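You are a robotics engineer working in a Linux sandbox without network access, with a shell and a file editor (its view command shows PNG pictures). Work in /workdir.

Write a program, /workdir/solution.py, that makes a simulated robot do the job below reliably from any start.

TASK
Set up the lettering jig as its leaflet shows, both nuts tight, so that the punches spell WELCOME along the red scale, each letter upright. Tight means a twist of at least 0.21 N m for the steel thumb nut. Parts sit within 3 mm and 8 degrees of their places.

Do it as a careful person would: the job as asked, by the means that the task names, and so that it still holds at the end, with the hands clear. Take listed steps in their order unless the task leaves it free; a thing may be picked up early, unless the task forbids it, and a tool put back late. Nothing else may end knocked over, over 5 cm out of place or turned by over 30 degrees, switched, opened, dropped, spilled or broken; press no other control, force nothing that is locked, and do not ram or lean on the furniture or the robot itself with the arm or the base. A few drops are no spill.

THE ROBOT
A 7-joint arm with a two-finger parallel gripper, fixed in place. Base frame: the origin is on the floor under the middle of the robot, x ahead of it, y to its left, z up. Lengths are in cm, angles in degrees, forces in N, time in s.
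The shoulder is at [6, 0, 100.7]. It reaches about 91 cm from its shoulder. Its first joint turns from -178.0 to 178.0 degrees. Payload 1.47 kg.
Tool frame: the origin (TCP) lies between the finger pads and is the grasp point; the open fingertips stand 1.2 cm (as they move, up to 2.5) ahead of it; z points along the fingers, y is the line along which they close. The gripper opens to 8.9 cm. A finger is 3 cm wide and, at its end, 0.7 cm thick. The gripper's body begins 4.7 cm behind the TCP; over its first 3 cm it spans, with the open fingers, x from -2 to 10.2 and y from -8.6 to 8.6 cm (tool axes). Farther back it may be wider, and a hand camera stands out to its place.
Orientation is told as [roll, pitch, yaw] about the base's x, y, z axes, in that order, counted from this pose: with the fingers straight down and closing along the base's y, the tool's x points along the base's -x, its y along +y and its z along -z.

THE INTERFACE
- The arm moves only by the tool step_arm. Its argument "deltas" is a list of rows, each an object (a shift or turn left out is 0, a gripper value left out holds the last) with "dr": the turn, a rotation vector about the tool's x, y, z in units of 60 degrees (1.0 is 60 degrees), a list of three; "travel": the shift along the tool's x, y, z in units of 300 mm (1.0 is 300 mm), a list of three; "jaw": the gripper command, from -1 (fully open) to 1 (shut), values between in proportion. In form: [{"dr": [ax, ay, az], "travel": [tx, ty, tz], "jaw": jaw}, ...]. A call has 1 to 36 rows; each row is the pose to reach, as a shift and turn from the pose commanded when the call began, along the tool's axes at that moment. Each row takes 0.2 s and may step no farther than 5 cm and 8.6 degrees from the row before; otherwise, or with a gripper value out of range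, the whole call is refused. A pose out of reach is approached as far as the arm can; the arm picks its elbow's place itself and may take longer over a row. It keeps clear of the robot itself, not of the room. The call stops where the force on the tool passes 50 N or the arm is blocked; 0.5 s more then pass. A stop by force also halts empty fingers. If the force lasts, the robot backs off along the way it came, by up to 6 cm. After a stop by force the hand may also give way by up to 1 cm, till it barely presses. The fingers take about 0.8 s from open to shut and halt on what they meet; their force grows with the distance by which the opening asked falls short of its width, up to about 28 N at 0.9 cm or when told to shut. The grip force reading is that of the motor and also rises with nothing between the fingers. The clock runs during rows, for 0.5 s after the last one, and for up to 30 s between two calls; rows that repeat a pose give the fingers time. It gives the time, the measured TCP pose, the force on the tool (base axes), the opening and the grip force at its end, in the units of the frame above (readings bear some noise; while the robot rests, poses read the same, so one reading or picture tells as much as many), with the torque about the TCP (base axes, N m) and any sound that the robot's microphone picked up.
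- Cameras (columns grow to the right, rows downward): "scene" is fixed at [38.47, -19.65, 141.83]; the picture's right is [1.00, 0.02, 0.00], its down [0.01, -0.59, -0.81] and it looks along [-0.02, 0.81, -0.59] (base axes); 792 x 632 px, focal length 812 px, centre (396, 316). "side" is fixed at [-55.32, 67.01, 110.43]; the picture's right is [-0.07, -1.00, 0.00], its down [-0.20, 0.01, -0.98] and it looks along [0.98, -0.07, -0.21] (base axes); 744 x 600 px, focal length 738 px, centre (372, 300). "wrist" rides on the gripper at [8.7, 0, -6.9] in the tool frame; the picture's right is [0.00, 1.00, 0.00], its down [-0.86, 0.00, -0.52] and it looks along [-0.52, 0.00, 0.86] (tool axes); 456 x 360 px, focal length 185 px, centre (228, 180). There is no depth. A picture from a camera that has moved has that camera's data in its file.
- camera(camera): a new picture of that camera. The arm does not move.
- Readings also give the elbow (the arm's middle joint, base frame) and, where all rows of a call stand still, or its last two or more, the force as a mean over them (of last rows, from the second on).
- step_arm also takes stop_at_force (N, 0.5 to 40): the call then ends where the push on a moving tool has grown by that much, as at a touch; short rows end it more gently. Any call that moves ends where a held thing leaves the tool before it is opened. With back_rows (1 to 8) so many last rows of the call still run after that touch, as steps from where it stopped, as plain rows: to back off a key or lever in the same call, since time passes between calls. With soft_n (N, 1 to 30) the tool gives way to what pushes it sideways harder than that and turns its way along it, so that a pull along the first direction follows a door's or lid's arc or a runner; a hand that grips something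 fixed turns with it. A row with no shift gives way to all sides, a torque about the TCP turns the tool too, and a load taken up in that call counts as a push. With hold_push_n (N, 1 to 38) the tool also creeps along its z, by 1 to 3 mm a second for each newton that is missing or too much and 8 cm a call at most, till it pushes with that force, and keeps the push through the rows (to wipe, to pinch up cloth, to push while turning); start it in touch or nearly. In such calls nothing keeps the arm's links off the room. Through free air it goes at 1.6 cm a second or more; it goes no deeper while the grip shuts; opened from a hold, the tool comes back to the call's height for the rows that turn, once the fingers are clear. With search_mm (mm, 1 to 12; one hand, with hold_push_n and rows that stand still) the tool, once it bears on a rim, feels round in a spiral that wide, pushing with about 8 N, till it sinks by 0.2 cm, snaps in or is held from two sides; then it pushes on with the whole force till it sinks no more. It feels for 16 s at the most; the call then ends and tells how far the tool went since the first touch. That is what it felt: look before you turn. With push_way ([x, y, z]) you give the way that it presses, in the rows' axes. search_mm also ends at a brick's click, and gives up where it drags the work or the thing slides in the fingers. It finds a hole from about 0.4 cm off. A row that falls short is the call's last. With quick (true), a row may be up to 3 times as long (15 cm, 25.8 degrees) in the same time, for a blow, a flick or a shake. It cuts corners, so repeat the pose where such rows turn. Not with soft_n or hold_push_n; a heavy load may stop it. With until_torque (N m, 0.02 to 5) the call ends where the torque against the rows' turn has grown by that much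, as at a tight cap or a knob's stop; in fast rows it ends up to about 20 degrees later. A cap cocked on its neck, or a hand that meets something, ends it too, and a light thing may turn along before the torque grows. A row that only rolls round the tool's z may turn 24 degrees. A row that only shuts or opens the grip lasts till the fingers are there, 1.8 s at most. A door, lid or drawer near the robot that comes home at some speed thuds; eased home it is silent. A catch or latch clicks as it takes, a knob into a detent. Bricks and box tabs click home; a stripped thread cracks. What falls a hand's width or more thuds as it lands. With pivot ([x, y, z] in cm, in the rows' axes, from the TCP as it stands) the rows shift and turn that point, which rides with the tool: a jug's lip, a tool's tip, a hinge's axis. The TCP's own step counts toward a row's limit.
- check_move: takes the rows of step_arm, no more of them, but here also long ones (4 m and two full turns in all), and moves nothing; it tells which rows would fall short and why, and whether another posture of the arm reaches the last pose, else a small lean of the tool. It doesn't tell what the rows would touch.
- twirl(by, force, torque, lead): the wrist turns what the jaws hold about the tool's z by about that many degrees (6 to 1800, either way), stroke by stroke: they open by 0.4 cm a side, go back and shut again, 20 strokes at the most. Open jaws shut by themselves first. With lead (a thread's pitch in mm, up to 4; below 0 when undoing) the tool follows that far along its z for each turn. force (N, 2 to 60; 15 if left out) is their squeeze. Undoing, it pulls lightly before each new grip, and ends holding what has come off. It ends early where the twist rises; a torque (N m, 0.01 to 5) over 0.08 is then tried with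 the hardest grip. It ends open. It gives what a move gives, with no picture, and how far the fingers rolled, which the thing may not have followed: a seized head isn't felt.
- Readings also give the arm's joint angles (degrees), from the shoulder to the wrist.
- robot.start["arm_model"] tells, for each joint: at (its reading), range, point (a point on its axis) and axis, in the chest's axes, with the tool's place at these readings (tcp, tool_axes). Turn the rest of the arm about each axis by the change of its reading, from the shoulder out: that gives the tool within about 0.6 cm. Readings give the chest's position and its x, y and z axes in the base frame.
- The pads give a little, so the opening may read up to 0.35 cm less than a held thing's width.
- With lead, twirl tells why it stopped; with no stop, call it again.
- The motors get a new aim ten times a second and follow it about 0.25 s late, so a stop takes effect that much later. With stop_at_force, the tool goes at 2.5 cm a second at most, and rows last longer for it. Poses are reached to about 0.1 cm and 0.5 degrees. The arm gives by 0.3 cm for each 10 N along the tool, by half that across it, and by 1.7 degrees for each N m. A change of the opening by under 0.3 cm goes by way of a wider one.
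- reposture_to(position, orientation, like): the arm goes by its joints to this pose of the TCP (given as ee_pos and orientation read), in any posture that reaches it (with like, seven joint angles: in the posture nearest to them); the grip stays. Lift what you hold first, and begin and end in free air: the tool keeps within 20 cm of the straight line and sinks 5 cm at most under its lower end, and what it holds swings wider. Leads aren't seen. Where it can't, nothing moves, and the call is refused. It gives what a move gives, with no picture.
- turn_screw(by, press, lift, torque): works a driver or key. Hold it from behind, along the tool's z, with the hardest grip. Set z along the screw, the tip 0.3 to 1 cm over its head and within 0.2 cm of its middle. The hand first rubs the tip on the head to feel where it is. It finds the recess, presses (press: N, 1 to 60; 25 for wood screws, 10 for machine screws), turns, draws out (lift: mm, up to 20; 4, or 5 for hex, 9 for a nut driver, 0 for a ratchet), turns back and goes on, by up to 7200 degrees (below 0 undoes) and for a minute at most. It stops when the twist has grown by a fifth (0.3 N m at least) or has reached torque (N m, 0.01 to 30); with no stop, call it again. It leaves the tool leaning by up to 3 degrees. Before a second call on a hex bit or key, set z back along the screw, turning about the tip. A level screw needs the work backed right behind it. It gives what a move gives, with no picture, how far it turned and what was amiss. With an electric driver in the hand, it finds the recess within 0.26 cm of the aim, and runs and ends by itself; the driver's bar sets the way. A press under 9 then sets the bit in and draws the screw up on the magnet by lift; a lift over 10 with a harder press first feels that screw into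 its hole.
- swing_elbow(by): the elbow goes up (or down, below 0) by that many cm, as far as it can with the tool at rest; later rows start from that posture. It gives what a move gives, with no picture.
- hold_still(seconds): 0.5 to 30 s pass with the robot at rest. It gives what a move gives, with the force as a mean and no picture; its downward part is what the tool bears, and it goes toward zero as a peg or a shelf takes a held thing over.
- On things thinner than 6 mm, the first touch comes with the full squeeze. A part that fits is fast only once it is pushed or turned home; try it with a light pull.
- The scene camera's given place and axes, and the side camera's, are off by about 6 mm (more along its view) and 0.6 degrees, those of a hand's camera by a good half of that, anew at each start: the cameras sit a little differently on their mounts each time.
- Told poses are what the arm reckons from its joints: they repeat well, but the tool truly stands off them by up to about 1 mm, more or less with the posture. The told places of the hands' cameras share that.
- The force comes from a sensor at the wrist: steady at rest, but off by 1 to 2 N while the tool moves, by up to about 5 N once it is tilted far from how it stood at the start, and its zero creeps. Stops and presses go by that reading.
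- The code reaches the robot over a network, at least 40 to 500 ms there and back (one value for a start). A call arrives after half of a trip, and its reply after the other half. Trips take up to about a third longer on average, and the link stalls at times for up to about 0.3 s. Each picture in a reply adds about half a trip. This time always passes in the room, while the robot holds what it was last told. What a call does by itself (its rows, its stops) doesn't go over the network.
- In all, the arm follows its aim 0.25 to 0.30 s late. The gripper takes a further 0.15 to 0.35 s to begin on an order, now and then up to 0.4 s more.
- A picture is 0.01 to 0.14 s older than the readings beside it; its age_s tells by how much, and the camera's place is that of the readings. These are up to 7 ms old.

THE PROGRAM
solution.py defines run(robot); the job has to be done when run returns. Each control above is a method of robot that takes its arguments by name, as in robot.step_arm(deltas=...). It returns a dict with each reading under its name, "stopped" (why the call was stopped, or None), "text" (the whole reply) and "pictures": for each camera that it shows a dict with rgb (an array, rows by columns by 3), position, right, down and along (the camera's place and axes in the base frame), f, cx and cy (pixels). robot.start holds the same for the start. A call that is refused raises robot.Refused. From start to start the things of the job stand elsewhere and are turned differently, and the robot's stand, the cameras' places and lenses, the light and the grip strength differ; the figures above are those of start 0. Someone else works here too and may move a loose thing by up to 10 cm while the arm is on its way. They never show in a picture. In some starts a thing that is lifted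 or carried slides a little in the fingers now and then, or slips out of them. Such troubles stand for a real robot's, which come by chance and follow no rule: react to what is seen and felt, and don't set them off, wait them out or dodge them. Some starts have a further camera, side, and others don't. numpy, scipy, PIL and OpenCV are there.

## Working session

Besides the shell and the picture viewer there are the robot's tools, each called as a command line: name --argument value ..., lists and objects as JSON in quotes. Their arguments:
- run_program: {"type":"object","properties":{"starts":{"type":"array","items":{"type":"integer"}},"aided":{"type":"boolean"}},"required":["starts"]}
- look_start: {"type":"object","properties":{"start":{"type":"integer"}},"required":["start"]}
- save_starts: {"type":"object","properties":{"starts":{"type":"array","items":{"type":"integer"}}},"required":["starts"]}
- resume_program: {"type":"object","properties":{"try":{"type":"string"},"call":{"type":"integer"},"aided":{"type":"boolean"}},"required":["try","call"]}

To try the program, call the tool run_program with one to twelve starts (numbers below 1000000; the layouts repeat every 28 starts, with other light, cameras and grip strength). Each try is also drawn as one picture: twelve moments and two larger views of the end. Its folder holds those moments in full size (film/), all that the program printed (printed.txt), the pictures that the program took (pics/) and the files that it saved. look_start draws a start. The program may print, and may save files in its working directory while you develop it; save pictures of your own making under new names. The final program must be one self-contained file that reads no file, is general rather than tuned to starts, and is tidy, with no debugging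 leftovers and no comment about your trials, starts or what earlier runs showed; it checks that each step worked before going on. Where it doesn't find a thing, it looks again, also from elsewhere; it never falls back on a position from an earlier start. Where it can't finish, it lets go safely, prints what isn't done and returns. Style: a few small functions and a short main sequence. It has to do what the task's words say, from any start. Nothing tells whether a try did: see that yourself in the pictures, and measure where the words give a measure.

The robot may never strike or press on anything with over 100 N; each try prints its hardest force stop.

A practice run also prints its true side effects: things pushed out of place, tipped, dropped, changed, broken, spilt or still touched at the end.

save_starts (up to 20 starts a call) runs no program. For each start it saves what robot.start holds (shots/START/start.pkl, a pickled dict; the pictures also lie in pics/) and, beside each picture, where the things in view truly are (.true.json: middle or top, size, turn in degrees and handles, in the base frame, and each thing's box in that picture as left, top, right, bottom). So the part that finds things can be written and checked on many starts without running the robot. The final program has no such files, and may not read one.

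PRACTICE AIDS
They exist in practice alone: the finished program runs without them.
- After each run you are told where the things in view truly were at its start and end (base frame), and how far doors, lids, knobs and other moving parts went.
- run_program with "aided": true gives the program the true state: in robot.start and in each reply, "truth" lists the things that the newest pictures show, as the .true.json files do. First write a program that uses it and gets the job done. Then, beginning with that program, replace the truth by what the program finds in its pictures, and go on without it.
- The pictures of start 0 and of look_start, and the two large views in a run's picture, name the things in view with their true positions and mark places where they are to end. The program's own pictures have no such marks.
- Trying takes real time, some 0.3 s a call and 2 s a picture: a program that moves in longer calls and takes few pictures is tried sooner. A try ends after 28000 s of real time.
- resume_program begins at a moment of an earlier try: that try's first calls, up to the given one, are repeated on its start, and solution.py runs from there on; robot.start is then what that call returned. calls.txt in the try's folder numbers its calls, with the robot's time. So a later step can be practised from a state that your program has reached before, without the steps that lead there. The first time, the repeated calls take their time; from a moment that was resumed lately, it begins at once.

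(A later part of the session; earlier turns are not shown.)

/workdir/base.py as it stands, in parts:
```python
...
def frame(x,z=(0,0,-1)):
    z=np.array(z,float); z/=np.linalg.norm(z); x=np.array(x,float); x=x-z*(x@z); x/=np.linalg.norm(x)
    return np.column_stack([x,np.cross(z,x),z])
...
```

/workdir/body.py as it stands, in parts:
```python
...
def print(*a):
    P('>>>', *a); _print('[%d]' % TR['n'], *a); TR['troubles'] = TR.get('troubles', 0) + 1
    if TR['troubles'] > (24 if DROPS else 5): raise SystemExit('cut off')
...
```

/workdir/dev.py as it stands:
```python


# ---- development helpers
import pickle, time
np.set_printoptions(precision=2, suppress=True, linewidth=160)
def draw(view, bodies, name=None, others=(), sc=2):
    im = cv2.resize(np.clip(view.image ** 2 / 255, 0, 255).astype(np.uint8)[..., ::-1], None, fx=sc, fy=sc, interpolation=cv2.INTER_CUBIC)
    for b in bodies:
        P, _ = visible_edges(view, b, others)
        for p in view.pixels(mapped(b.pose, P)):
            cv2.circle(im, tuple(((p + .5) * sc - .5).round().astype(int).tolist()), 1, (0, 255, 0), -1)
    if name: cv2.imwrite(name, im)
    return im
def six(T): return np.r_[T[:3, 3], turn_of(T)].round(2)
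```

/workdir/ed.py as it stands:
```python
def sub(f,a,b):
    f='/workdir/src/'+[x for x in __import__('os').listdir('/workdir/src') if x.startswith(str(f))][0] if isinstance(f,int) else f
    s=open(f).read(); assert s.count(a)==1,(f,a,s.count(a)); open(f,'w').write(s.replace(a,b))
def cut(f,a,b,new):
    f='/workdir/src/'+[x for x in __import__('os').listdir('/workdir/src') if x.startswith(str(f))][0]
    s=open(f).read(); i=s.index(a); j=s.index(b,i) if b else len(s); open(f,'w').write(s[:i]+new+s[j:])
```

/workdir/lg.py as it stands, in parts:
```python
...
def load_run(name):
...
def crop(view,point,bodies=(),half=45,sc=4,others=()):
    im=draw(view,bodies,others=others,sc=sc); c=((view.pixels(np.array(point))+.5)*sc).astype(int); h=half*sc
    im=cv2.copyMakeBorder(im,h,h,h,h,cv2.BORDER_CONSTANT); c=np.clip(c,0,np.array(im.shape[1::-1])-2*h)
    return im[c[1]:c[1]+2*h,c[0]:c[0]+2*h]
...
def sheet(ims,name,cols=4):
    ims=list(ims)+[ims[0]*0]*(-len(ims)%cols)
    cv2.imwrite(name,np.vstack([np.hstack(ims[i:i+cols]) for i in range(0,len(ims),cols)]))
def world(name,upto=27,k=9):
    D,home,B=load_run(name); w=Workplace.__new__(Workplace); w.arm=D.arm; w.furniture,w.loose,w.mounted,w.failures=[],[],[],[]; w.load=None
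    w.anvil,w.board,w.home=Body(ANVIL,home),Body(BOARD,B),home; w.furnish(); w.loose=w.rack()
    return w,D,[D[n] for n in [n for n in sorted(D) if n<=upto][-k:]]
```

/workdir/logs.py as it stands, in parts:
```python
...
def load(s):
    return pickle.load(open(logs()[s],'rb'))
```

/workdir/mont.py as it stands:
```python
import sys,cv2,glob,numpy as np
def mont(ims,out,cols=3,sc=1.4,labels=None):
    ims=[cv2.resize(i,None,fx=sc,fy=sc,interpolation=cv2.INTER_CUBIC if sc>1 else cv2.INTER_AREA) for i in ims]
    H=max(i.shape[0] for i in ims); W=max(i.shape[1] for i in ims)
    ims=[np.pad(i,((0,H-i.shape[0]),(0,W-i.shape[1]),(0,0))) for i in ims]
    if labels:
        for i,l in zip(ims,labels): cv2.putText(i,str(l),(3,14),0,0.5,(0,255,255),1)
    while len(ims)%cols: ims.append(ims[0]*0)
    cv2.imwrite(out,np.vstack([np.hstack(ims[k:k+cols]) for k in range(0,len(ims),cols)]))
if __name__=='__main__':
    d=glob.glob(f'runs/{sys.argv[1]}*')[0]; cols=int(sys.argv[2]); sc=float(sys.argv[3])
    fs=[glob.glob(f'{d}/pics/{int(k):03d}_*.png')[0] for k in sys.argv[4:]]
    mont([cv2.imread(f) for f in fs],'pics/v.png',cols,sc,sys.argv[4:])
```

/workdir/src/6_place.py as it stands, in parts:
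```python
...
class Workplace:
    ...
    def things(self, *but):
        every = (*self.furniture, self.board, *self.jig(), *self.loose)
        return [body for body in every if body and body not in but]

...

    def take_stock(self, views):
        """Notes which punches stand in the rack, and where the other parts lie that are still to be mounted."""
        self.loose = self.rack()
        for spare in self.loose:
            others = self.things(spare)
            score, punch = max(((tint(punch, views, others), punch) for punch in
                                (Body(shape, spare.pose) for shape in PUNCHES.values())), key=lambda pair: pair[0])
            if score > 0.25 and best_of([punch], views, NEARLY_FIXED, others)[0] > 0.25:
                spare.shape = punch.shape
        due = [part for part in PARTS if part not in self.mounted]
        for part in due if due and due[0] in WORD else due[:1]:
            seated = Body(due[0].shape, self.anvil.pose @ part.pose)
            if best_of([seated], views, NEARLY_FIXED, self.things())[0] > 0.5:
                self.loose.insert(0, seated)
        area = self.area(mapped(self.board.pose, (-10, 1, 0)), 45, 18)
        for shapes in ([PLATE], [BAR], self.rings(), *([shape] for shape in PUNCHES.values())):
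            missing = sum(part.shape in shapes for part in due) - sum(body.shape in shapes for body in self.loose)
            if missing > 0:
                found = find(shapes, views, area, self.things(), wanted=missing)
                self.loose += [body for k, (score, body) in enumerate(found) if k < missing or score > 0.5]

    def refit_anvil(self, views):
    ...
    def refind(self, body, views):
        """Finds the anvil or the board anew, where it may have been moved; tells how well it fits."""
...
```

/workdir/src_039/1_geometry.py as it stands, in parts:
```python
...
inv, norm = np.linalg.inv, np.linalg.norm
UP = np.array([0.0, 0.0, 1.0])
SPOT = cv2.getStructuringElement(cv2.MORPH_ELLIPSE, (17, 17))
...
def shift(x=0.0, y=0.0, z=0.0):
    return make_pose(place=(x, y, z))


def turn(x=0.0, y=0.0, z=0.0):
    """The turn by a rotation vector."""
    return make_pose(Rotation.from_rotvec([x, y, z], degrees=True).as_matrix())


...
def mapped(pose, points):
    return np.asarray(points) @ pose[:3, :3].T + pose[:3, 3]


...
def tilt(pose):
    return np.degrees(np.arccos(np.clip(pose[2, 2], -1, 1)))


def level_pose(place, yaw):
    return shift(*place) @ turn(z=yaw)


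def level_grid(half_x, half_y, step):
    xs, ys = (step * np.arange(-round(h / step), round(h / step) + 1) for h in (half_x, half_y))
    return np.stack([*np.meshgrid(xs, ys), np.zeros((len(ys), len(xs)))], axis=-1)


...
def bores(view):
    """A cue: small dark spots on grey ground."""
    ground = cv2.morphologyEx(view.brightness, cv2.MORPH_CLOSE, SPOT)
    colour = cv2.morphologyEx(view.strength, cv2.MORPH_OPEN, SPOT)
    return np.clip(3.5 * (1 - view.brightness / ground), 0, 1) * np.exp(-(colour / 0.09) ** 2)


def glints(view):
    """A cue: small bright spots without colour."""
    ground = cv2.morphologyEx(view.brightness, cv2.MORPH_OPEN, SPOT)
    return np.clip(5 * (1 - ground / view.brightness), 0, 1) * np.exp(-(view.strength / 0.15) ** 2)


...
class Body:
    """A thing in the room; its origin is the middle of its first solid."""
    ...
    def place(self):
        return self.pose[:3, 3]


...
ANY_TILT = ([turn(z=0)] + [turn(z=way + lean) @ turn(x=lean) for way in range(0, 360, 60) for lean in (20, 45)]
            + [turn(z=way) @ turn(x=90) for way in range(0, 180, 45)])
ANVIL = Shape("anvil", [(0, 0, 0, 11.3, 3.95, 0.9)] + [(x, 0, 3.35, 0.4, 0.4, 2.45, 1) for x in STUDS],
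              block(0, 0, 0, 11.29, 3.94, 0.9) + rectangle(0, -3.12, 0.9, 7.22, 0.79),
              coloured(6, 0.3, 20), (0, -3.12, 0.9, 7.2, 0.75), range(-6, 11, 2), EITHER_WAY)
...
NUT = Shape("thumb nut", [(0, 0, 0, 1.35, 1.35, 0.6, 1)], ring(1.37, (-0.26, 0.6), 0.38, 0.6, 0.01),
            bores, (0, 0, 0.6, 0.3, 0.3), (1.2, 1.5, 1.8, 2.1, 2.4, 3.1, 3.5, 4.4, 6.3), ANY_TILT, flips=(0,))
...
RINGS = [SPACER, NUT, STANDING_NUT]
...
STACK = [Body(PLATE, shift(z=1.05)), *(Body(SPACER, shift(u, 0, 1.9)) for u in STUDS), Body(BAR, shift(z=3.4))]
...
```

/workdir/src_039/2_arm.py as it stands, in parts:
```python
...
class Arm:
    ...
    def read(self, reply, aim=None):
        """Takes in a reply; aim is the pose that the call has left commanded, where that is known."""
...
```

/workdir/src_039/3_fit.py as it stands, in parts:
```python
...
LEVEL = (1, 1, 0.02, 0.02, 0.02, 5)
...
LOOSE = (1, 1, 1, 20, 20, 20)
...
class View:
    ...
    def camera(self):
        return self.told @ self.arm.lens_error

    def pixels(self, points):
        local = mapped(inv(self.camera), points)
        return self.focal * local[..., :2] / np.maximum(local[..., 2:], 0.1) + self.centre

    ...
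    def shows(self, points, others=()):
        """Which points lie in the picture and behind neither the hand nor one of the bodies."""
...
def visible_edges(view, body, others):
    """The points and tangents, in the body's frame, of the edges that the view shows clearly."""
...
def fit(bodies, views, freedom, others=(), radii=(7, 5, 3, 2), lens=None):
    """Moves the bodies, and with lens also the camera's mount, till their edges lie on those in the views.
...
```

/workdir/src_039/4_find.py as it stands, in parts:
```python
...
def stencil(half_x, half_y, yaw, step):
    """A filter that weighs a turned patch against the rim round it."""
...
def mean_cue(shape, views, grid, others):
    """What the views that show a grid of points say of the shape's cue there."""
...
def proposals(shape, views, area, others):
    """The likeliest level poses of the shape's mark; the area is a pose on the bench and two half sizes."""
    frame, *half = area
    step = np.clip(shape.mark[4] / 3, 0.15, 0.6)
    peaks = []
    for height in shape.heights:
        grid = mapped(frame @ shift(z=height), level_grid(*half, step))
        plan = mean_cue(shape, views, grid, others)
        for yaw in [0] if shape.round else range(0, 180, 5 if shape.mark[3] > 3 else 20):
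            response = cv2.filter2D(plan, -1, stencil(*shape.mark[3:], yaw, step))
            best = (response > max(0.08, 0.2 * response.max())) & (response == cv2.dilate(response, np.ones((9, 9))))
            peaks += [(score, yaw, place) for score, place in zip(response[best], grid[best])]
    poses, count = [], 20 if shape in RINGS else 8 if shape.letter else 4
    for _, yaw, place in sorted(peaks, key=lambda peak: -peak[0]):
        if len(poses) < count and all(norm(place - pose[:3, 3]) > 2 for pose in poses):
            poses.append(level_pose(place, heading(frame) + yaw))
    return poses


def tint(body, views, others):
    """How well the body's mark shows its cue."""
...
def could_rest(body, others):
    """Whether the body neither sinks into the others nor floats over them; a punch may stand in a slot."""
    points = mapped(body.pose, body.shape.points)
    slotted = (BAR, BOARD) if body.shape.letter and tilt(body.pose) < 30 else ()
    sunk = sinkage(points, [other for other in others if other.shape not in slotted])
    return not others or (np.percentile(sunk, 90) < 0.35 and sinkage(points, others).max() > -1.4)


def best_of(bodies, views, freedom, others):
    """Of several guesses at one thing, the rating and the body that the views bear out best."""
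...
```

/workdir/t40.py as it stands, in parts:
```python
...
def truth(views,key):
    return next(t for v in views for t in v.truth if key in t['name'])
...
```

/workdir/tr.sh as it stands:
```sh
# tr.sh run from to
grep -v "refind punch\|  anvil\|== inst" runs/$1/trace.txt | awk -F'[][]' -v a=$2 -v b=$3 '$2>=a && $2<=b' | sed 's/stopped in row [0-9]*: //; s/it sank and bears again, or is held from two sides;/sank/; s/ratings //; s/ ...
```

```bash
cd /workdir && sh tr.sh 039_start212 0 296 200 | grep "stock\|nut\|>>>\|DROP"; cat lib.py; cat > t60.py <<'E'
from lg import *
D,home,B=load_run('039_start212')
ns=[n for n in sorted(D) if 283<n<=295]; print(ns)
ims=[]
for n in ns:
    v=D[n]; ts=[t for t in v.truth if 'nut' in t['name']]; print(n,[(t['centre'],t.get('tilt')) for t in ts])
    ims.append(crop(v,(59.1,44.7,75.1),half=60,sc=3))
for n in [n for n in sorted(D) if 332<n<=338]:
    ims.append(crop(D[n],(41.1,52.3,75.4),half=60,sc=3))
sheet(ims,'pics/my_212.png',3)
E
python3 t60.py
```

```text
[34] stock -CEELM-OW [('ate', -8.1, -6.6, 1.6, 4), ('bar', -8.0, 0.0, 2.2, 0), ('cer', 15.6, -1.6, 1.1, 2), ('nut', 8.0, 0.7, 1.1, 2), ('cer', 5.8, 11.6, 0.3, 1), ('nut', 5.0, 18.1, 4.6, 23)]
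[49] DROP door plate [-21.8 -1. 8.8]
[49] >>> Trouble: dropped.
[74] stock -CEELM-OW [('ate', -20.2, -2.0, 3.7, 23), ('bar', -8.0, 0.0, 2.2, 0), ('cer', 15.6, -1.5, 1.1, 0), ('cer', 5.8, 11.6, 0.3, 2), ('nut', 8.0, 0.8, 1.1, 3), ('nut', 14.8, 13.5, 1.5, 90)]
[86] >>> Trouble: the part slipped out of the fingers.
[111] stock -CEELM-OW [('ate', -21.1, -0.7, 2.7, 16), ('bar', -8.0, -0.0, 2.3, 1), ('cer', 15.6, -1.5, 1.2, 2), ('cer', 5.8, 11.6, 0.3, 1), ('nut', 8.0, 0.8, 1.2, 3), ('nut', -4.4, 13.1, 0.7, 90)]
[145] >>> Trouble: the part slipped out of the fingers.
[170] stock -CEELM-OW [('bar', -8.0, -0.0, 2.2, 0), ('cer', 5.8, 11.6, 0.3, 2), ('cer', 15.6, -1.6, 1.1, 0), ('nut', 16.0, 3.7, 1.2, 2)]
[182] DROP spacer [-30.3 6.7 8. ]
[182] >>> Trouble: dropped.
[207] stock -CEELM-OW [('bar', -8.0, -0.0, 2.3, 0), ('cer', 15.6, -1.6, 1.2, 1), ('cer', -24.1, 9.6, 0.5, 1), ('nut', 16.0, 3.7, 1.3, 5), ('nut', 13.9, 4.8, 3.4, 7)]
[283] inspect thumb nut True [16. 3.8 1.2] 0.88 0.88 1 err[0 0.09 0.26] tilt 7/0 
[283] grip thumb nut None
[283] grip thumb nut cost 0.70 direct False open 4.1 lean 1 wrist 29 spare 6.6 hold [0.75 0 2.17]
[295] inspect thumb nut False [11.6 12.7 1.2] 0.0 0.93 1762 err[3.24 9.52 0.24] tilt 57/0 
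import glob, json, os
exec(''.join(open(f).read() for f in sorted(glob.glob('/workdir/src/*.py'))) + open('/workdir/dev.py').read())
from mont import mont
class FakeArm:
    def __init__(s, lens=np.eye(4), gap=8.88): s.lens_error=lens; s.gap=gap; s.casts=[]
def picture(path):
    j=json.load(open(path.replace('.png','.json'))); j['rgb']=cv2.imread(path)[...,::-1]; return j
[285, 287, 289, 291, 293, 295]
285 [([59.1, 44.7, 75.1], 40), ([67.7, 23.8, 75.4], 0)]
287 [([59.1, 44.7, 75.1], 40), ([67.7, 23.8, 75.4], 0)]
289 [([59.1, 44.7, 75.1], 40), ([67.7, 23.8, 75.4], 0)]
291 [([59.1, 44.7, 75.1], 40), ([67.7, 23.8, 75.4], 0)]
293 [([59.1, 44.7, 75.1], 40), ([67.7, 23.8, 75.4], 0)]
295 [([59.1, 44.7, 75.1], 40), ([67.7, 23.8, 75.4], 0)]
```

View /workdir/pics/my_212.png

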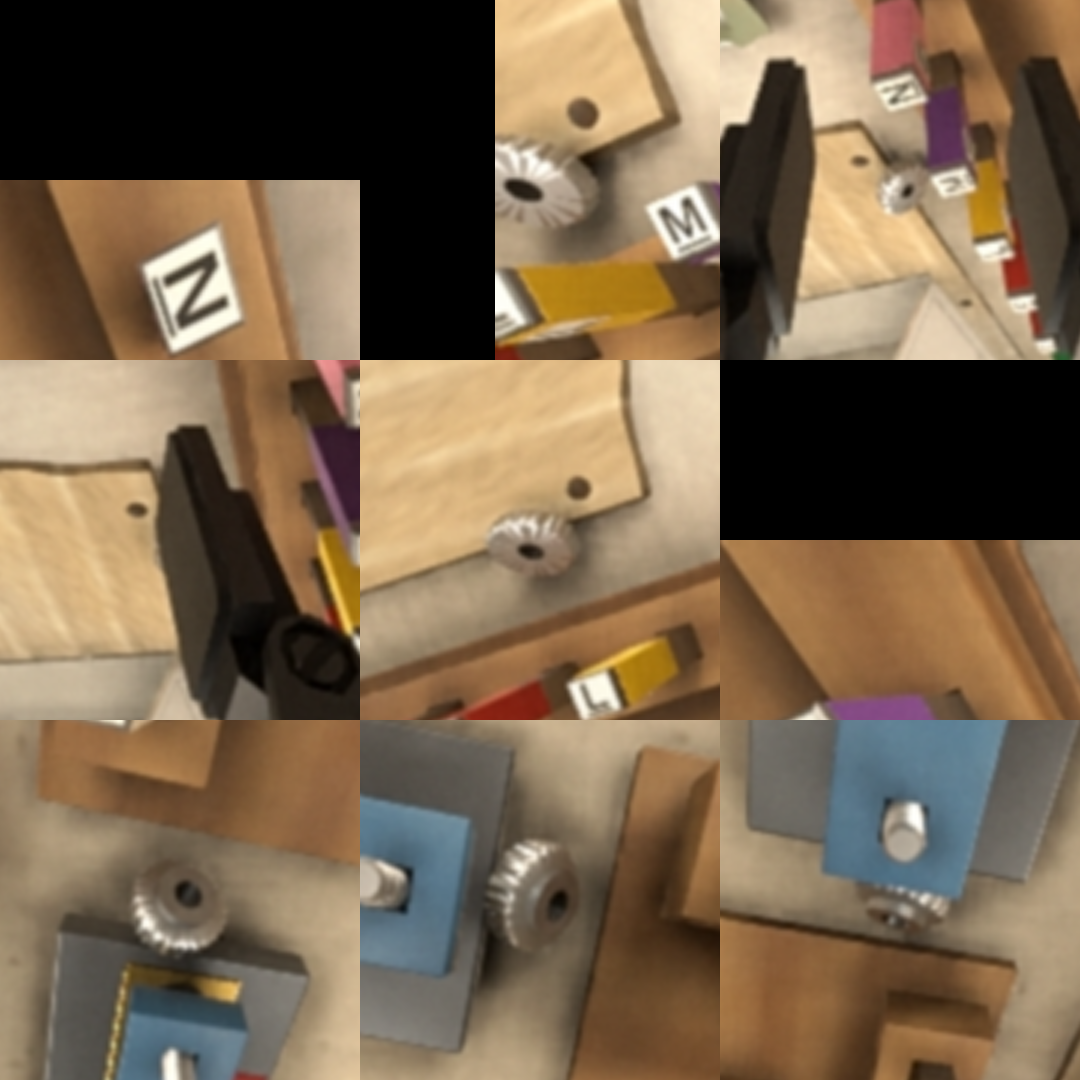

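```bash
cd /workdir && cat t50.py par.sh; for d in runs/*_start{16,44,72,100}; do [ -f $d/trace.txt ] && echo $d && grep -m2 "stock" $d/trace.txt | cut -c1-260; done; cat > t61.py <<'E'
from lg import *
import sys
for upto,k in ((27,7),(74,10),(111,10),(170,10),(207,10),(332,10)):
    w,D,V=world('039_start212',upto,k)
    p=np.array([59.1,44.7,75.1])
    print(upto,[ (int(v.shows(p[None],w.things())[0]), round(norm(v.camera[:3,3]-p))) for v in V], mapped(inv(w.board.pose),p))
    area = w.area(mapped(w.board.pose, (-10, 1, 0)), 45, 18)
    for sh in RINGS[1:]:
        pr=proposals(sh,V,area,w.things()); print('  ',sh.name,[(i,(q[:3,3]-p).round(1).tolist()) for i,q in enumerate(pr) if norm(q[:3,3]-p)<3.5])
    if upto in(27,74): sheet([crop(v,p,half=35,sc=4) for v in V if v.shows(p[None],w.things())[0]],f'pics/my_212_{upto}.png',5)
E
python3 t61.py
```

```text
from t40 import *
import time
part=int(sys.argv[1])
for i,(st,V,L,home,B) in enumerate(sets()):
    if i%2!=part or home is None: continue
    arm,vs=mk(V); arm.lens_error=L; sw=vs[-9:]
    w=Workplace.__new__(Workplace); w.arm=arm; w.furniture,w.loose,w.mounted,w.failures=[],[],[],[]; w.load=None
    w.anvil,w.board,w.home=Body(ANVIL,home),Body(BOARD,B),home; w.furnish()
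    t0=time.time(); w.take_stock(sw)
    T=[t for v in sw for t in v.truth]; out=[]
    for b in w.loose[9:]:
        key={'door plate':'plate','guide bar':'bar','spacer':'spacer','thumb nut':'nut'}.get(b.shape.name,'punch')
        d=min([norm(b.place-t['centre']) for t in T if key in t['name']] or [99])
        out.append(key[:2]+('' if d<1 else '!!%.0f/%.0f'%(d,tilt(b.pose))))
    print(st,''.join(b.shape.letter or '-' for b in w.loose[:9]),*out,'%.0fs'%(time.time()-t0),flush=True)
s=$1; shift; (OMP_NUM_THREADS=1 python3 $s 0 "$@" > o0.txt 2>&1 &  OMP_NUM_THREADS=1 python3 $s 1 "$@" > o1.txt 2>&1; wait); cat o0.txt o1.txt
runs/032_start72
[26] stock -CEELM-OW [('ate', -8.1, -6.6, 1.6, 3), ('bar', -8.0, -0.0, 2.2, 0), ('cer', 15.6, -1.6, 1.1, 1), ('cer', 5.8, 11.6, 0.4, 1), ('nut', 8.0, 0.7, 1.1, 1), ('nut', -4.8, 12.4, 0.8, 40)]
27 [(1, 40), (1, 41), (0, 31), (0, 39), (1, 45), (0, 31), (1, 20)] [-4.78 12.39  0.66]
   thumb nut []
   nut on its rim [(6, [-1.8, -1.0, 2.3])]
74 [(0, 33), (0, 40), (0, 35), (0, 28), (0, 29), (1, 21), (1, 23), (0, 26), (0, 41), (0, 30)] [-4.78 12.39  0.66]
   thumb nut []
   nut on its rim [(2, [0.8, 0.3, 1.5])]
111 [(0, 33), (0, 48), (0, 41), (0, 35), (0, 33), (1, 20), (1, 21), (1, 24), (0, 33), (0, 29)] [-4.78 12.39  0.66]
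   thumb nut []
   nut on its rim [(4, [-1.9, -1.1, 1.5]), (6, [1.7, -0.7, 2.3])]
170 [(0, 26), (0, 40), (0, 35), (0, 28), (0, 29), (1, 21), (1, 23), (0, 26), (0, 41), (0, 30)] [-4.78 12.39  0.66]
   thumb nut []
   nut on its rim [(2, [0.7, 0.4, 1.5])]
207 [(0, 26), (0, 35), (0, 41), (0, 48), (0, 33), (1, 20), (1, 21), (1, 24), (0, 33), (0, 29)] [-4.78 12.39  0.66]
   thumb nut []
   nut on its rim [(3, [1.2, -0.3, 1.5]), (4, [-1.8, -1.2, 1.5])]
332 [(0, 23), (0, 28), (0, 35), (0, 40), (0, 29), (1, 21), (1, 23), (0, 26), (0, 41), (0, 30)] [-4.78 12.39  0.66]
   thumb nut []
   nut on its rim [(2, [0.7, 0.4, 1.5]), (12, [-0.9, -1.6, 1.5])]
```

View /workdir/pics/my_212_74.png

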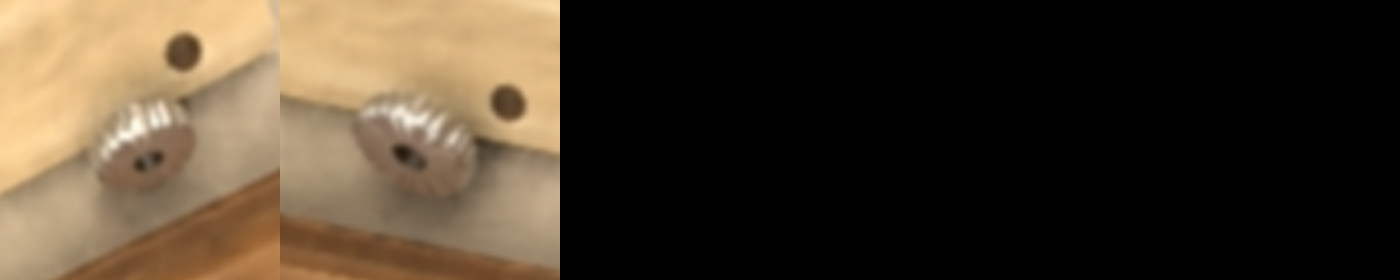

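```bash
cd /workdir && cat > t62.py <<'E'
from lg import *
import sys
w,D,V=world('039_start212',74,10)
p=np.array([59.1,44.7,75.1])
ims=[]
for v in V:
    if v.shows(p[None],w.things())[0]:
        c=v.pixels(p).astype(int); h=30
        def cr(a): 
            a=cv2.copyMakeBorder(a.astype(np.float32),h,h,h,h,cv2.BORDER_CONSTANT)[c[1]:c[1]+2*h,c[0]:c[0]+2*h]
            return cv2.cvtColor(cv2.resize(np.clip(a*255,0,255).astype(np.uint8),None,fx=4,fy=4,interpolation=cv2.INTER_NEAREST),cv2.COLOR_GRAY2BGR)
        ground = cv2.morphologyEx(v.brightness, cv2.MORPH_CLOSE, SPOT); colour = cv2.morphologyEx(v.strength, cv2.MORPH_OPEN, SPOT)
        ims+= [crop(v,p,half=30,sc=4), cr(bores(v)), cr(np.clip(3.5*(1-v.brightness/ground),0,1)), cr(colour/0.2), cr(v.strength/0.2)]
        print(colour[c[1],c[0]], np.median(v.arm.casts,axis=0))
sheet(ims,'pics/my_212c.png',5)
E
python3 t62.py
```

```text
0.026685528 [0.06 0.11]
0.06219645 [0.06 0.11]
```

View /workdir/pics/my_212c.png

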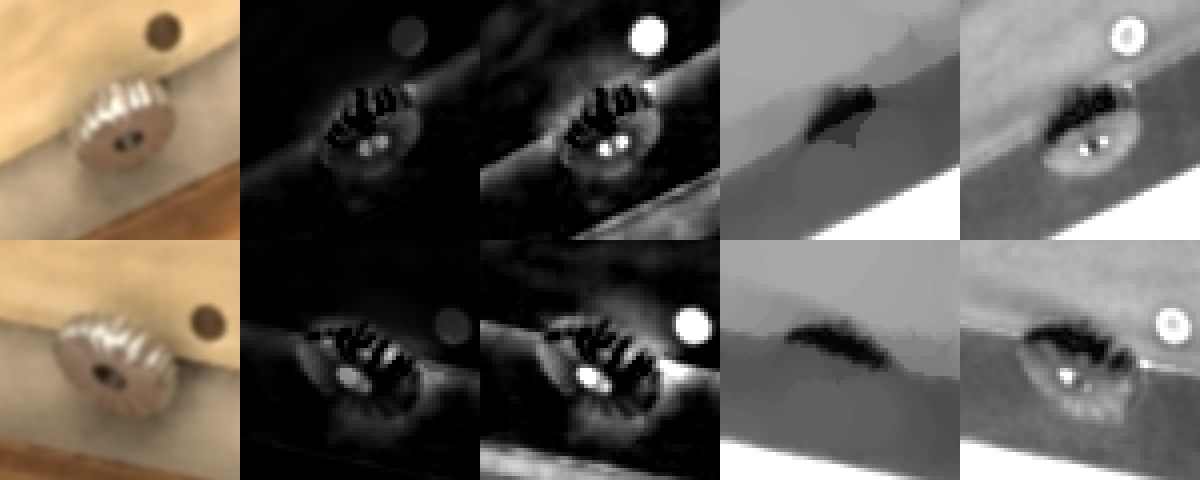

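```bash
cd /workdir && cat > t63.py <<'E'
from lg import *
import sys
part=int(sys.argv[1])
for i,(upto,k) in enumerate(((27,9),(74,10),(111,10),(170,10))):
    if i%2!=part: continue
    w,D,V=world('039_start212',upto,k)
    p=np.array([59.1,44.7,75.1]); others=w.things()
    g=[Body(NUT,shift(*p)@s) for s in ANY_TILT]
    sc,b=best_of(g,V,LOOSE,others)
    vs=sorted(V, key=lambda view: norm(view.camera[:3, 3] - p) + 99 * (not view.shows(p[None])[0]))[:4]
    print(upto,'from truth',round(sc,2),(b.place-p).round(2),round(tilt(b.pose)),'tint %.2f'%tint(b,vs,others),'rest',could_rest(b,others), 'share',fit([Body(NUT,b.pose)],vs,LOOSE,others,(3,2)))
    area = w.area(mapped(w.board.pose, (-10, 1, 0)), 45, 18)
    for sh in RINGS[1:]:
        for i,q in enumerate(proposals(sh,V,area,others)):
            if norm(q[:3,3]-p)<3.5:
                gs=[Body(s, q @ st @ inv(shift(*sh.mark[:3]))) for s in RINGS[1:] for st in s.stances]
                sc,b=best_of(gs,V,LOOSE,others); print('   ',sh.name,i,(q[:3,3]-p).round(1),round(sc,2),b.shape.name,(b.place-p).round(2),round(tilt(b.pose)))
    # the bore cue at the nut
    sh=NUT; frame,*half=area; step=0.15; sc=[]
    for h in sh.heights:
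        grid=mapped(frame@shift(z=h),level_grid(*half,step)); r=cv2.filter2D(mean_cue(sh,V,grid,others),-1,stencil(*sh.mark[3:],0,step))
        m=norm(grid[...,:2]-p[:2],axis=2)<1.2; pk=r[(r==cv2.dilate(r,np.ones((9,9))))]
        sc.append((h,round(float(r[m].max()),2),round(float(r.max()),2),int((pk>r[m].max()).sum())))
    print('   ',sc)
E
sh par.sh t63.py
```

```text
27 from truth 0.77 [-0.13 -0.08  0.03] 34 tint 0.66 rest True share [0.81]
    nut on its rim 9 [-1.8 -1.   2.3] 0.39 nut on its rim [-1.92 -1.02  0.92] 11
    [(1.2, 0.22, 0.42, 7), (1.5, 0.25, 0.35, 7), (1.8, 0.24, 0.4, 9), (2.1, 0.21, 0.47, 13), (2.4, 0.15, 0.46, 25), (3.1, 0.07, 0.38, 77), (3.5, 0.08, 0.34, 72), (4.4, 0.07, 0.41, 73), (6.3, 0.09, 0.37, 72)]
111 from truth 0.56 [-0.02 -0.02  0.12] 40 tint 0.36 rest True share [0.76]
    nut on its rim 4 [-1.9 -1.1  1.5] 0.35 nut on its rim [-1.44 -1.14 -0.09] 15
    nut on its rim 6 [ 1.7 -0.7  2.3] 0.19 thumb nut [ 1.11 -0.36  0.83] 38
    [(1.2, 0.09, 0.66, 73), (1.5, 0.13, 0.72, 33), (1.8, 0.15, 0.67, 34), (2.1, 0.11, 0.69, 50), (2.4, 0.11, 0.66, 53), (3.1, 0.07, 0.56, 93), (3.5, 0.07, 0.6, 103), (4.4, 0.07, 0.56, 114), (6.3, 0.08, 0.51, 110)]
74 from truth 0.41 [-0.05 -0.03 -0.01] 40 tint 0.43 rest True share [0.76]
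    nut on its rim 2 [0.8 0.3 1.5] 0.07 thumb nut [-0.28  0.33  1.62] 109
    [(1.2, 0.15, 0.69, 22), (1.5, 0.15, 0.76, 18), (1.8, 0.16, 0.68, 18), (2.1, 0.15, 0.71, 23), (2.4, 0.14, 0.7, 24), (3.1, 0.11, 0.4, 36), (3.5, 0.13, 0.4, 31), (4.4, 0.12, 0.46, 39), (6.3, 0.07, 0.46, 108)]
170 from truth 0.62 [-0.07 -0.04 -0.04] 41 tint 0.44 rest True share [0.71]
    nut on its rim 2 [0.7 0.4 1.5] 0.14 thumb nut [ 0.63 -0.37 -0.02] 69
    [(1.2, 0.15, 0.69, 24), (1.5, 0.15, 0.75, 20), (1.8, 0.15, 0.7, 23), (2.1, 0.14, 0.75, 25), (2.4, 0.12, 0.74, 33), (3.1, 0.11, 0.34, 35), (3.5, 0.13, 0.35, 30), (4.4, 0.12, 0.33, 40), (6.3, 0.09, 0.32, 90)]
```

```bash
cd /workdir && nproc && free -g | head -2 && ls -d runs/03[1289]_* | wc -l && ls runs/03[1289]_*/views.pkl | wc -l && cat > t64.py <<'E'
from lg import *
import sys,re
part=int(sys.argv[1])
def mk(tol,gain=3.5,spot=SPOT):
    def cue(view):
        ground = cv2.morphologyEx(view.brightness, cv2.MORPH_CLOSE, spot)
        colour = cv2.morphologyEx(view.strength, cv2.MORPH_OPEN, SPOT)
        return np.clip(gain * (1 - view.brightness / ground), 0, 1) * np.exp(-(colour / tol) ** 2)
    return cue
def mk2(tol,k):
    K=cv2.getStructuringElement(cv2.MORPH_ELLIPSE,(k,k))
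    def cue(view):
        ground = cv2.morphologyEx(view.brightness, cv2.MORPH_CLOSE, SPOT)
        colour = cv2.morphologyEx(view.strength, cv2.MORPH_OPEN, SPOT)
        g=cv2.dilate(glints(view).astype(np.float32),K)
        return np.clip(3.5 * (1 - view.brightness / ground), 0, 1) * np.exp(-(colour / tol) ** 2)*(0.5+0.5*g)
    return cue
CUES=dict(base=mk(.09),t12=mk(.12),t15=mk(.15),g12=mk2(.12,25))
def ranks(V,area,others,T,cue):
    sh=NUT; frame,*half=area; step=0.15; peaks=[]
    for v in V: v.cues={sh:cue(v).astype(np.float32)}
    for h in sh.heights:
        grid=mapped(frame@shift(z=h),level_grid(*half,step)); r=cv2.filter2D(mean_cue(sh,V,grid,others),-1,stencil(*sh.mark[3:],0,step))
        best=(r>0.08)&(r==cv2.dilate(r,np.ones((9,9)))); peaks+=list(zip(r[best],grid[best]))
    P=[]
    for s,p in sorted(peaks,key=lambda x:-x[0]):
        if len(P)<70 and all(norm(p-q)>2 for q in P): P.append(p)
    return [next((i for i,p in enumerate(P) if norm(p-t-0.5*UP)<1.4),99) for t in T]
names=sorted(os.path.basename(os.path.dirname(p)) for p in glob.glob('runs/03[1289]_*/views.pkl'))
out=[]
for name in names[part::2]:
    ev=[int(m) for m in re.findall(r'\[(\d+)\] stock',open(f'runs/{name}/trace.txt').read())]
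    for j,n in enumerate(ev[:2]):
        try: w,D,V=world(name,n,9 if j==0 else 10)
        except Exception as e: continue
        T={}
        for v in V:
            for t in v.truth:
                if 'nut' in t['name'] and t['centre'][2]<78 and t.get('tilt',0)<60: T[tuple(np.round(t['centre']))]=np.array(t['centre'])
        T=list(T.values())
        if not T: continue
        area = w.area(mapped(w.board.pose, (-10, 1, 0)), 45, 18); others=w.things()
        R={k:ranks(V,area,others,T,c) for k,c in CUES.items()}
        for i,t in enumerate(T): out.append((name,n,mapped(inv(w.board.pose),t).round(1).tolist(),*[R[k][i] for k in CUES]))
pickle.dump(out,open(f'r64_{part}.pkl','wb'))
E
time timeout 570 sh par.sh t64.py
```

```text
2
               total        used        free      shared  buff/cache   available
Mem:               3           0           3           0           0           3
40
40
real	7m10.502s
user	13m32.286s
sys	0m4.964s
```

```bash
cd /workdir && python3 - <<'E'
import pickle, numpy as np
R=pickle.load(open('r64_0.pkl','rb'))+pickle.load(open('r64_1.pkl','rb'))
A=np.array([r[3:] for r in R]); print(len(R))
for k in (3,10,20,30,40,70): print(k,(A>=k).sum(0))
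for r in R:
    if max(r[3:])>=15: print(r)
E
```

```text
130
3 [35 32 31 30]
10 [6 5 4 4]
20 [2 2 2 2]
30 [2 2 1 1]
40 [2 1 1 1]
70 [1 0 0 0]
('031_start1', 162, [17.6, -10.2, 0.7], 12, 15, 17, 15)
('032_start72', 26, [-4.9, 12.3, 0.7], 15, 9, 6, 8)
('038_start200', 85, [12.7, -10.1, 0.7], 15, 16, 18, 11)
('039_start212', 34, [-4.8, 12.4, 0.7], 59, 30, 20, 24)
('039_start212', 74, [-4.8, 12.4, 0.7], 99, 59, 42, 46)
```

```bash
cd /workdir && python3 - <<'E'
from ed import *
sub(1,"np.exp(-(colour / 0.09) ** 2)","np.exp(-(colour / 0.14) ** 2)")
sub(3,"max(0.08, 0.2 * response.max())","max(0.08, 0.15 * response.max())")
sub(3,"20 if shape in RINGS else 8","30 if shape in RINGS else 8")
sub(6 if 0 else '/workdir/src/'+[x for x in __import__('os').listdir('/workdir/src') if 'take_stock(self' in open('/workdir/src/'+x).read()][0],
"""                self.loose += [body for k, (score, body) in enumerate(found) if k < missing or score > 0.5]
""","""                doubtful = max(0, missing - sum(score > 0.6 for score, _ in found))
                self.loose += [body for k, (score, body) in enumerate(found) if k < missing + doubtful or score > 0.5]
""")
E
grep -c "" src/*.py; grep -n "def proposals\|def take_stock\|def refind" src/*.py
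cat > t65.py <<'E'
from lg import *
import sys,re
part=int(sys.argv[1])
for i,(upto,k) in enumerate(((34,9),(74,10),(111,10),(170,10),(207,10),(332,10))):
    if i%2!=part: continue
    w,D,V=world('039_start212',upto,k); t0=time.time()
    w.mounted=list(STACK) if upto>300 else []
    area = w.area(mapped(w.board.pose, (-10, 1, 0)), 45, 18)
    w.take_stock(V); T=[t for v in V for t in v.truth if 'nut' in t['name']]
    print(upto,[(mapped(inv(w.board.pose),b.place).round(1).tolist(),round(tilt(b.pose)),round(min(norm(b.place-t['centre']) for t in T),1)) for b in w.loose if b.shape is NUT],'%.0fs'%(time.time()-t0))
E
sh par.sh t65.py
```

```text
src/1_geometry.py:382
src/2_arm.py:86
src/3_fit.py:128
src/4_find.py:138
src/5_plan.py:148
src/6_place.py:295
src/7_job.py:257
src/4_find.py:26:def proposals(shape, views, area, others):
src/6_place.py:176:    def take_stock(self, views):
src/6_place.py:206:    def refind(self, body, views):
34 [([7.9, 0.8, 1.1], 3, np.float64(0.2)), ([9.1, 13.9, 2.4], 90, np.float64(13.1))] 29s
111 [([8.0, 0.7, 1.2], 4, np.float64(0.2)), ([15.0, -1.8, 3.1], 45, np.float64(7.8))] 30s
207 [([16.0, 3.7, 1.2], 6, np.float64(0.3)), ([13.9, 4.8, 3.4], 6, np.float64(3.4))] 29s
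74 [([7.9, 0.8, 1.1], 2, np.float64(0.1)), ([-6.2, -0.5, 2.3], 34, np.float64(13.1))] 31s
170 [([16.0, 3.7, 1.1], 2, np.float64(0.1)), ([15.4, 5.0, 3.4], 17, np.float64(2.9))] 29s
332 [([14.9, 14.5, 0.6], 65, np.float64(19.8)), ([-23.0, 5.1, 1.4], 33, np.float64(0.5))] 15sTraceback (most recent call last):
  File "<stdin>", line 3, in <module>
  File "/workdir/ed.py", line 3, in sub
    s=open(f).read(); assert s.count(a)==1,(f,a,s.count(a)); open(f,'w').write(s.replace(a,b))
                             ^^^^^^^^^^^^^
AssertionError: ('/workdir/src/3_fit.py', 'max(0.08, 0.2 * response.max())', 0)
```

```bash
cd /workdir && cat > t66.py <<'E'
from lg import *
w,D,V=world('039_start202',242,10)
print([ (t['name'],t['centre'],t.get('turn'),t.get('tilt')) for t in V[3].truth if 'anvil' in t['name'] or 'bar' in t['name']], list(V[3].truth[0]))
t=[t for v in V for t in v.truth if 'anvil' in t['name']][0]
a=Body(ANVIL,level_pose((*t['centre'][:2],w.anvil.place[2]),[v for k,v in t.items() if 'turn' in k][0]))
print(six(inv(w.home)@a.pose))
print(fit([a],V,LEVEL,(),(5,3,2)), six(inv(w.home)@a.pose))
sheet([draw(v,[a],sc=1) for v in V[:6]],'pics/my_202.png',3)
E
python3 t66.py
```

```text
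[('blue guide bar', [30.7, 57.5, 76.8], None, 7), ('jig anvil', [23.3, 64.7, 77.3], None, 0)] ['name', 'centre', 'size', 'yaw', 'tilt', 'foot_top_z']Traceback (most recent call last):
  File "/workdir/t66.py", line 5, in <module>
    a=Body(ANVIL,level_pose((*t['centre'][:2],w.anvil.place[2]),[v for k,v in t.items() if 'turn' in k][0]))
                                                                ~~~~~~~~~~~~~~~~~~~~~~~~~~~~~~~~~~~~~~~^^^
IndexError: list index out of range
```

View /workdir/pics/my_202.png

```text
The path /workdir/pics/my_202.png does not exist. Please provide a valid path.
```

```bash
cd /workdir && python3 - <<'E'
from ed import *
sub(4,"max(0.08, 0.2 * response.max())","max(0.08, 0.15 * response.max())")
sub(4,"20 if shape in RINGS else 8","30 if shape in RINGS else 8")
sub(6,
"""                self.loose += [body for k, (score, body) in enumerate(found) if k < missing or score > 0.5]
""","""                doubtful = max(0, missing - sum(score > 0.6 for score, _ in found))
                self.loose += [body for k, (score, body) in enumerate(found) if k < missing + doubtful or score > 0.5]
""")
E
sh par.sh t65.py
sed -i "s/\[v for k,v in t.items() if 'turn' in k\]\[0\]/t['yaw']/" t66.py; python3 t66.py
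```

```text
34 [([7.9, 0.8, 1.1], 3, np.float64(0.2)), ([-4.8, 12.3, 0.8], 40, np.float64(0.1))] 31s
111 [([8.0, 0.7, 1.2], 4, np.float64(0.2)), ([15.0, -1.8, 3.1], 45, np.float64(7.8)), ([-4.4, 13.2, 0.9], 90, np.float64(0.9))] 41s
207 [([-4.7, 12.4, 0.8], 41, np.float64(0.1)), ([16.0, 3.7, 1.2], 6, np.float64(0.3)), ([13.9, 4.8, 3.4], 6, np.float64(3.4))] 31s
74 [([7.9, 0.8, 1.1], 2, np.float64(0.1)), ([-52.5, 13.6, 1.2], 10, np.float64(47.8)), ([-6.2, -0.5, 2.3], 34, np.float64(13.1))] 40s
170 [([16.0, 3.7, 1.1], 2, np.float64(0.1)), ([15.4, 5.0, 3.4], 17, np.float64(2.9)), ([-19.9, 10.0, 1.7], 90, np.float64(15.3))] 41s
332 [([-23.0, 5.1, 0.5], 44, np.float64(0.5)), ([14.9, 14.5, 0.6], 65, np.float64(19.8)), ([-37.1, 4.8, 5.4], 24, np.float64(14.9)), ([-35.5, 2.0, 2.5], 62, np.float64(13.1))] 19s
[('blue guide bar', [30.7, 57.5, 76.8], None, 7), ('jig anvil', [23.3, 64.7, 77.3], None, 0)] ['name', 'centre', 'size', 'yaw', 'tilt', 'foot_top_z']
[ 1.13 -3.41 -0.    0.    0.   16.06]
[0.46] [ 1.07 -3.35 -0.    0.   -0.   16.55]
```

```bash
cd /workdir && cat > t66.py <<'E'
from lg import *
w,D,V=world('039_start202',242,12)
t=[t for v in V for t in v.truth if 'anvil' in t['name']][0]
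a=Body(ANVIL,level_pose((*t['centre'][:2],w.anvil.place[2]),t['yaw']))
print(six(inv(w.home)@a.pose))
print(fit([a],V,LEVEL,(),(5,3,2)), six(inv(w.home)@a.pose))
b=Body(ANVIL,w.home@shift(-4.45,-5)@turn(z=16.5)); print(fit([b],V,LEVEL,(),(5,3,2)), six(inv(w.home)@b.pose))
for x in (a,b): print([(len(visible_edges(v,x,())[0])) for v in V], 'tint',tint(x,V,()))
w.anvil.pose=w.home@shift(1.22,-3.28)@turn(z=16.5); print(w.refind(w.anvil,V),six(inv(w.home)@w.anvil.pose))
sheet([draw(v,[a],sc=1) for v in V[:6]]+[draw(v,[b],sc=1) for v in V[:6]],'pics/my_202.png',3)
E
python3 t66.py
```

```text
[ 1.13 -3.41 -0.    0.    0.   16.06]
[0.4] [ 1.2  -3.29 -0.01  0.   -0.   16.58]
[0.31] [-4.48 -4.96  0.    0.   -0.   17.25]
[118, 156, 127, 143, 156, 124, 63, 156, 0, 0, 0, 0] tint 0.21783881
[78, 156, 101, 130, 156, 84, 25, 162, 0, 0, 0, 0] tint 0.5787227
0.3829222145665194 [ 1.2  -3.25  0.    0.    0.   16.77]
```

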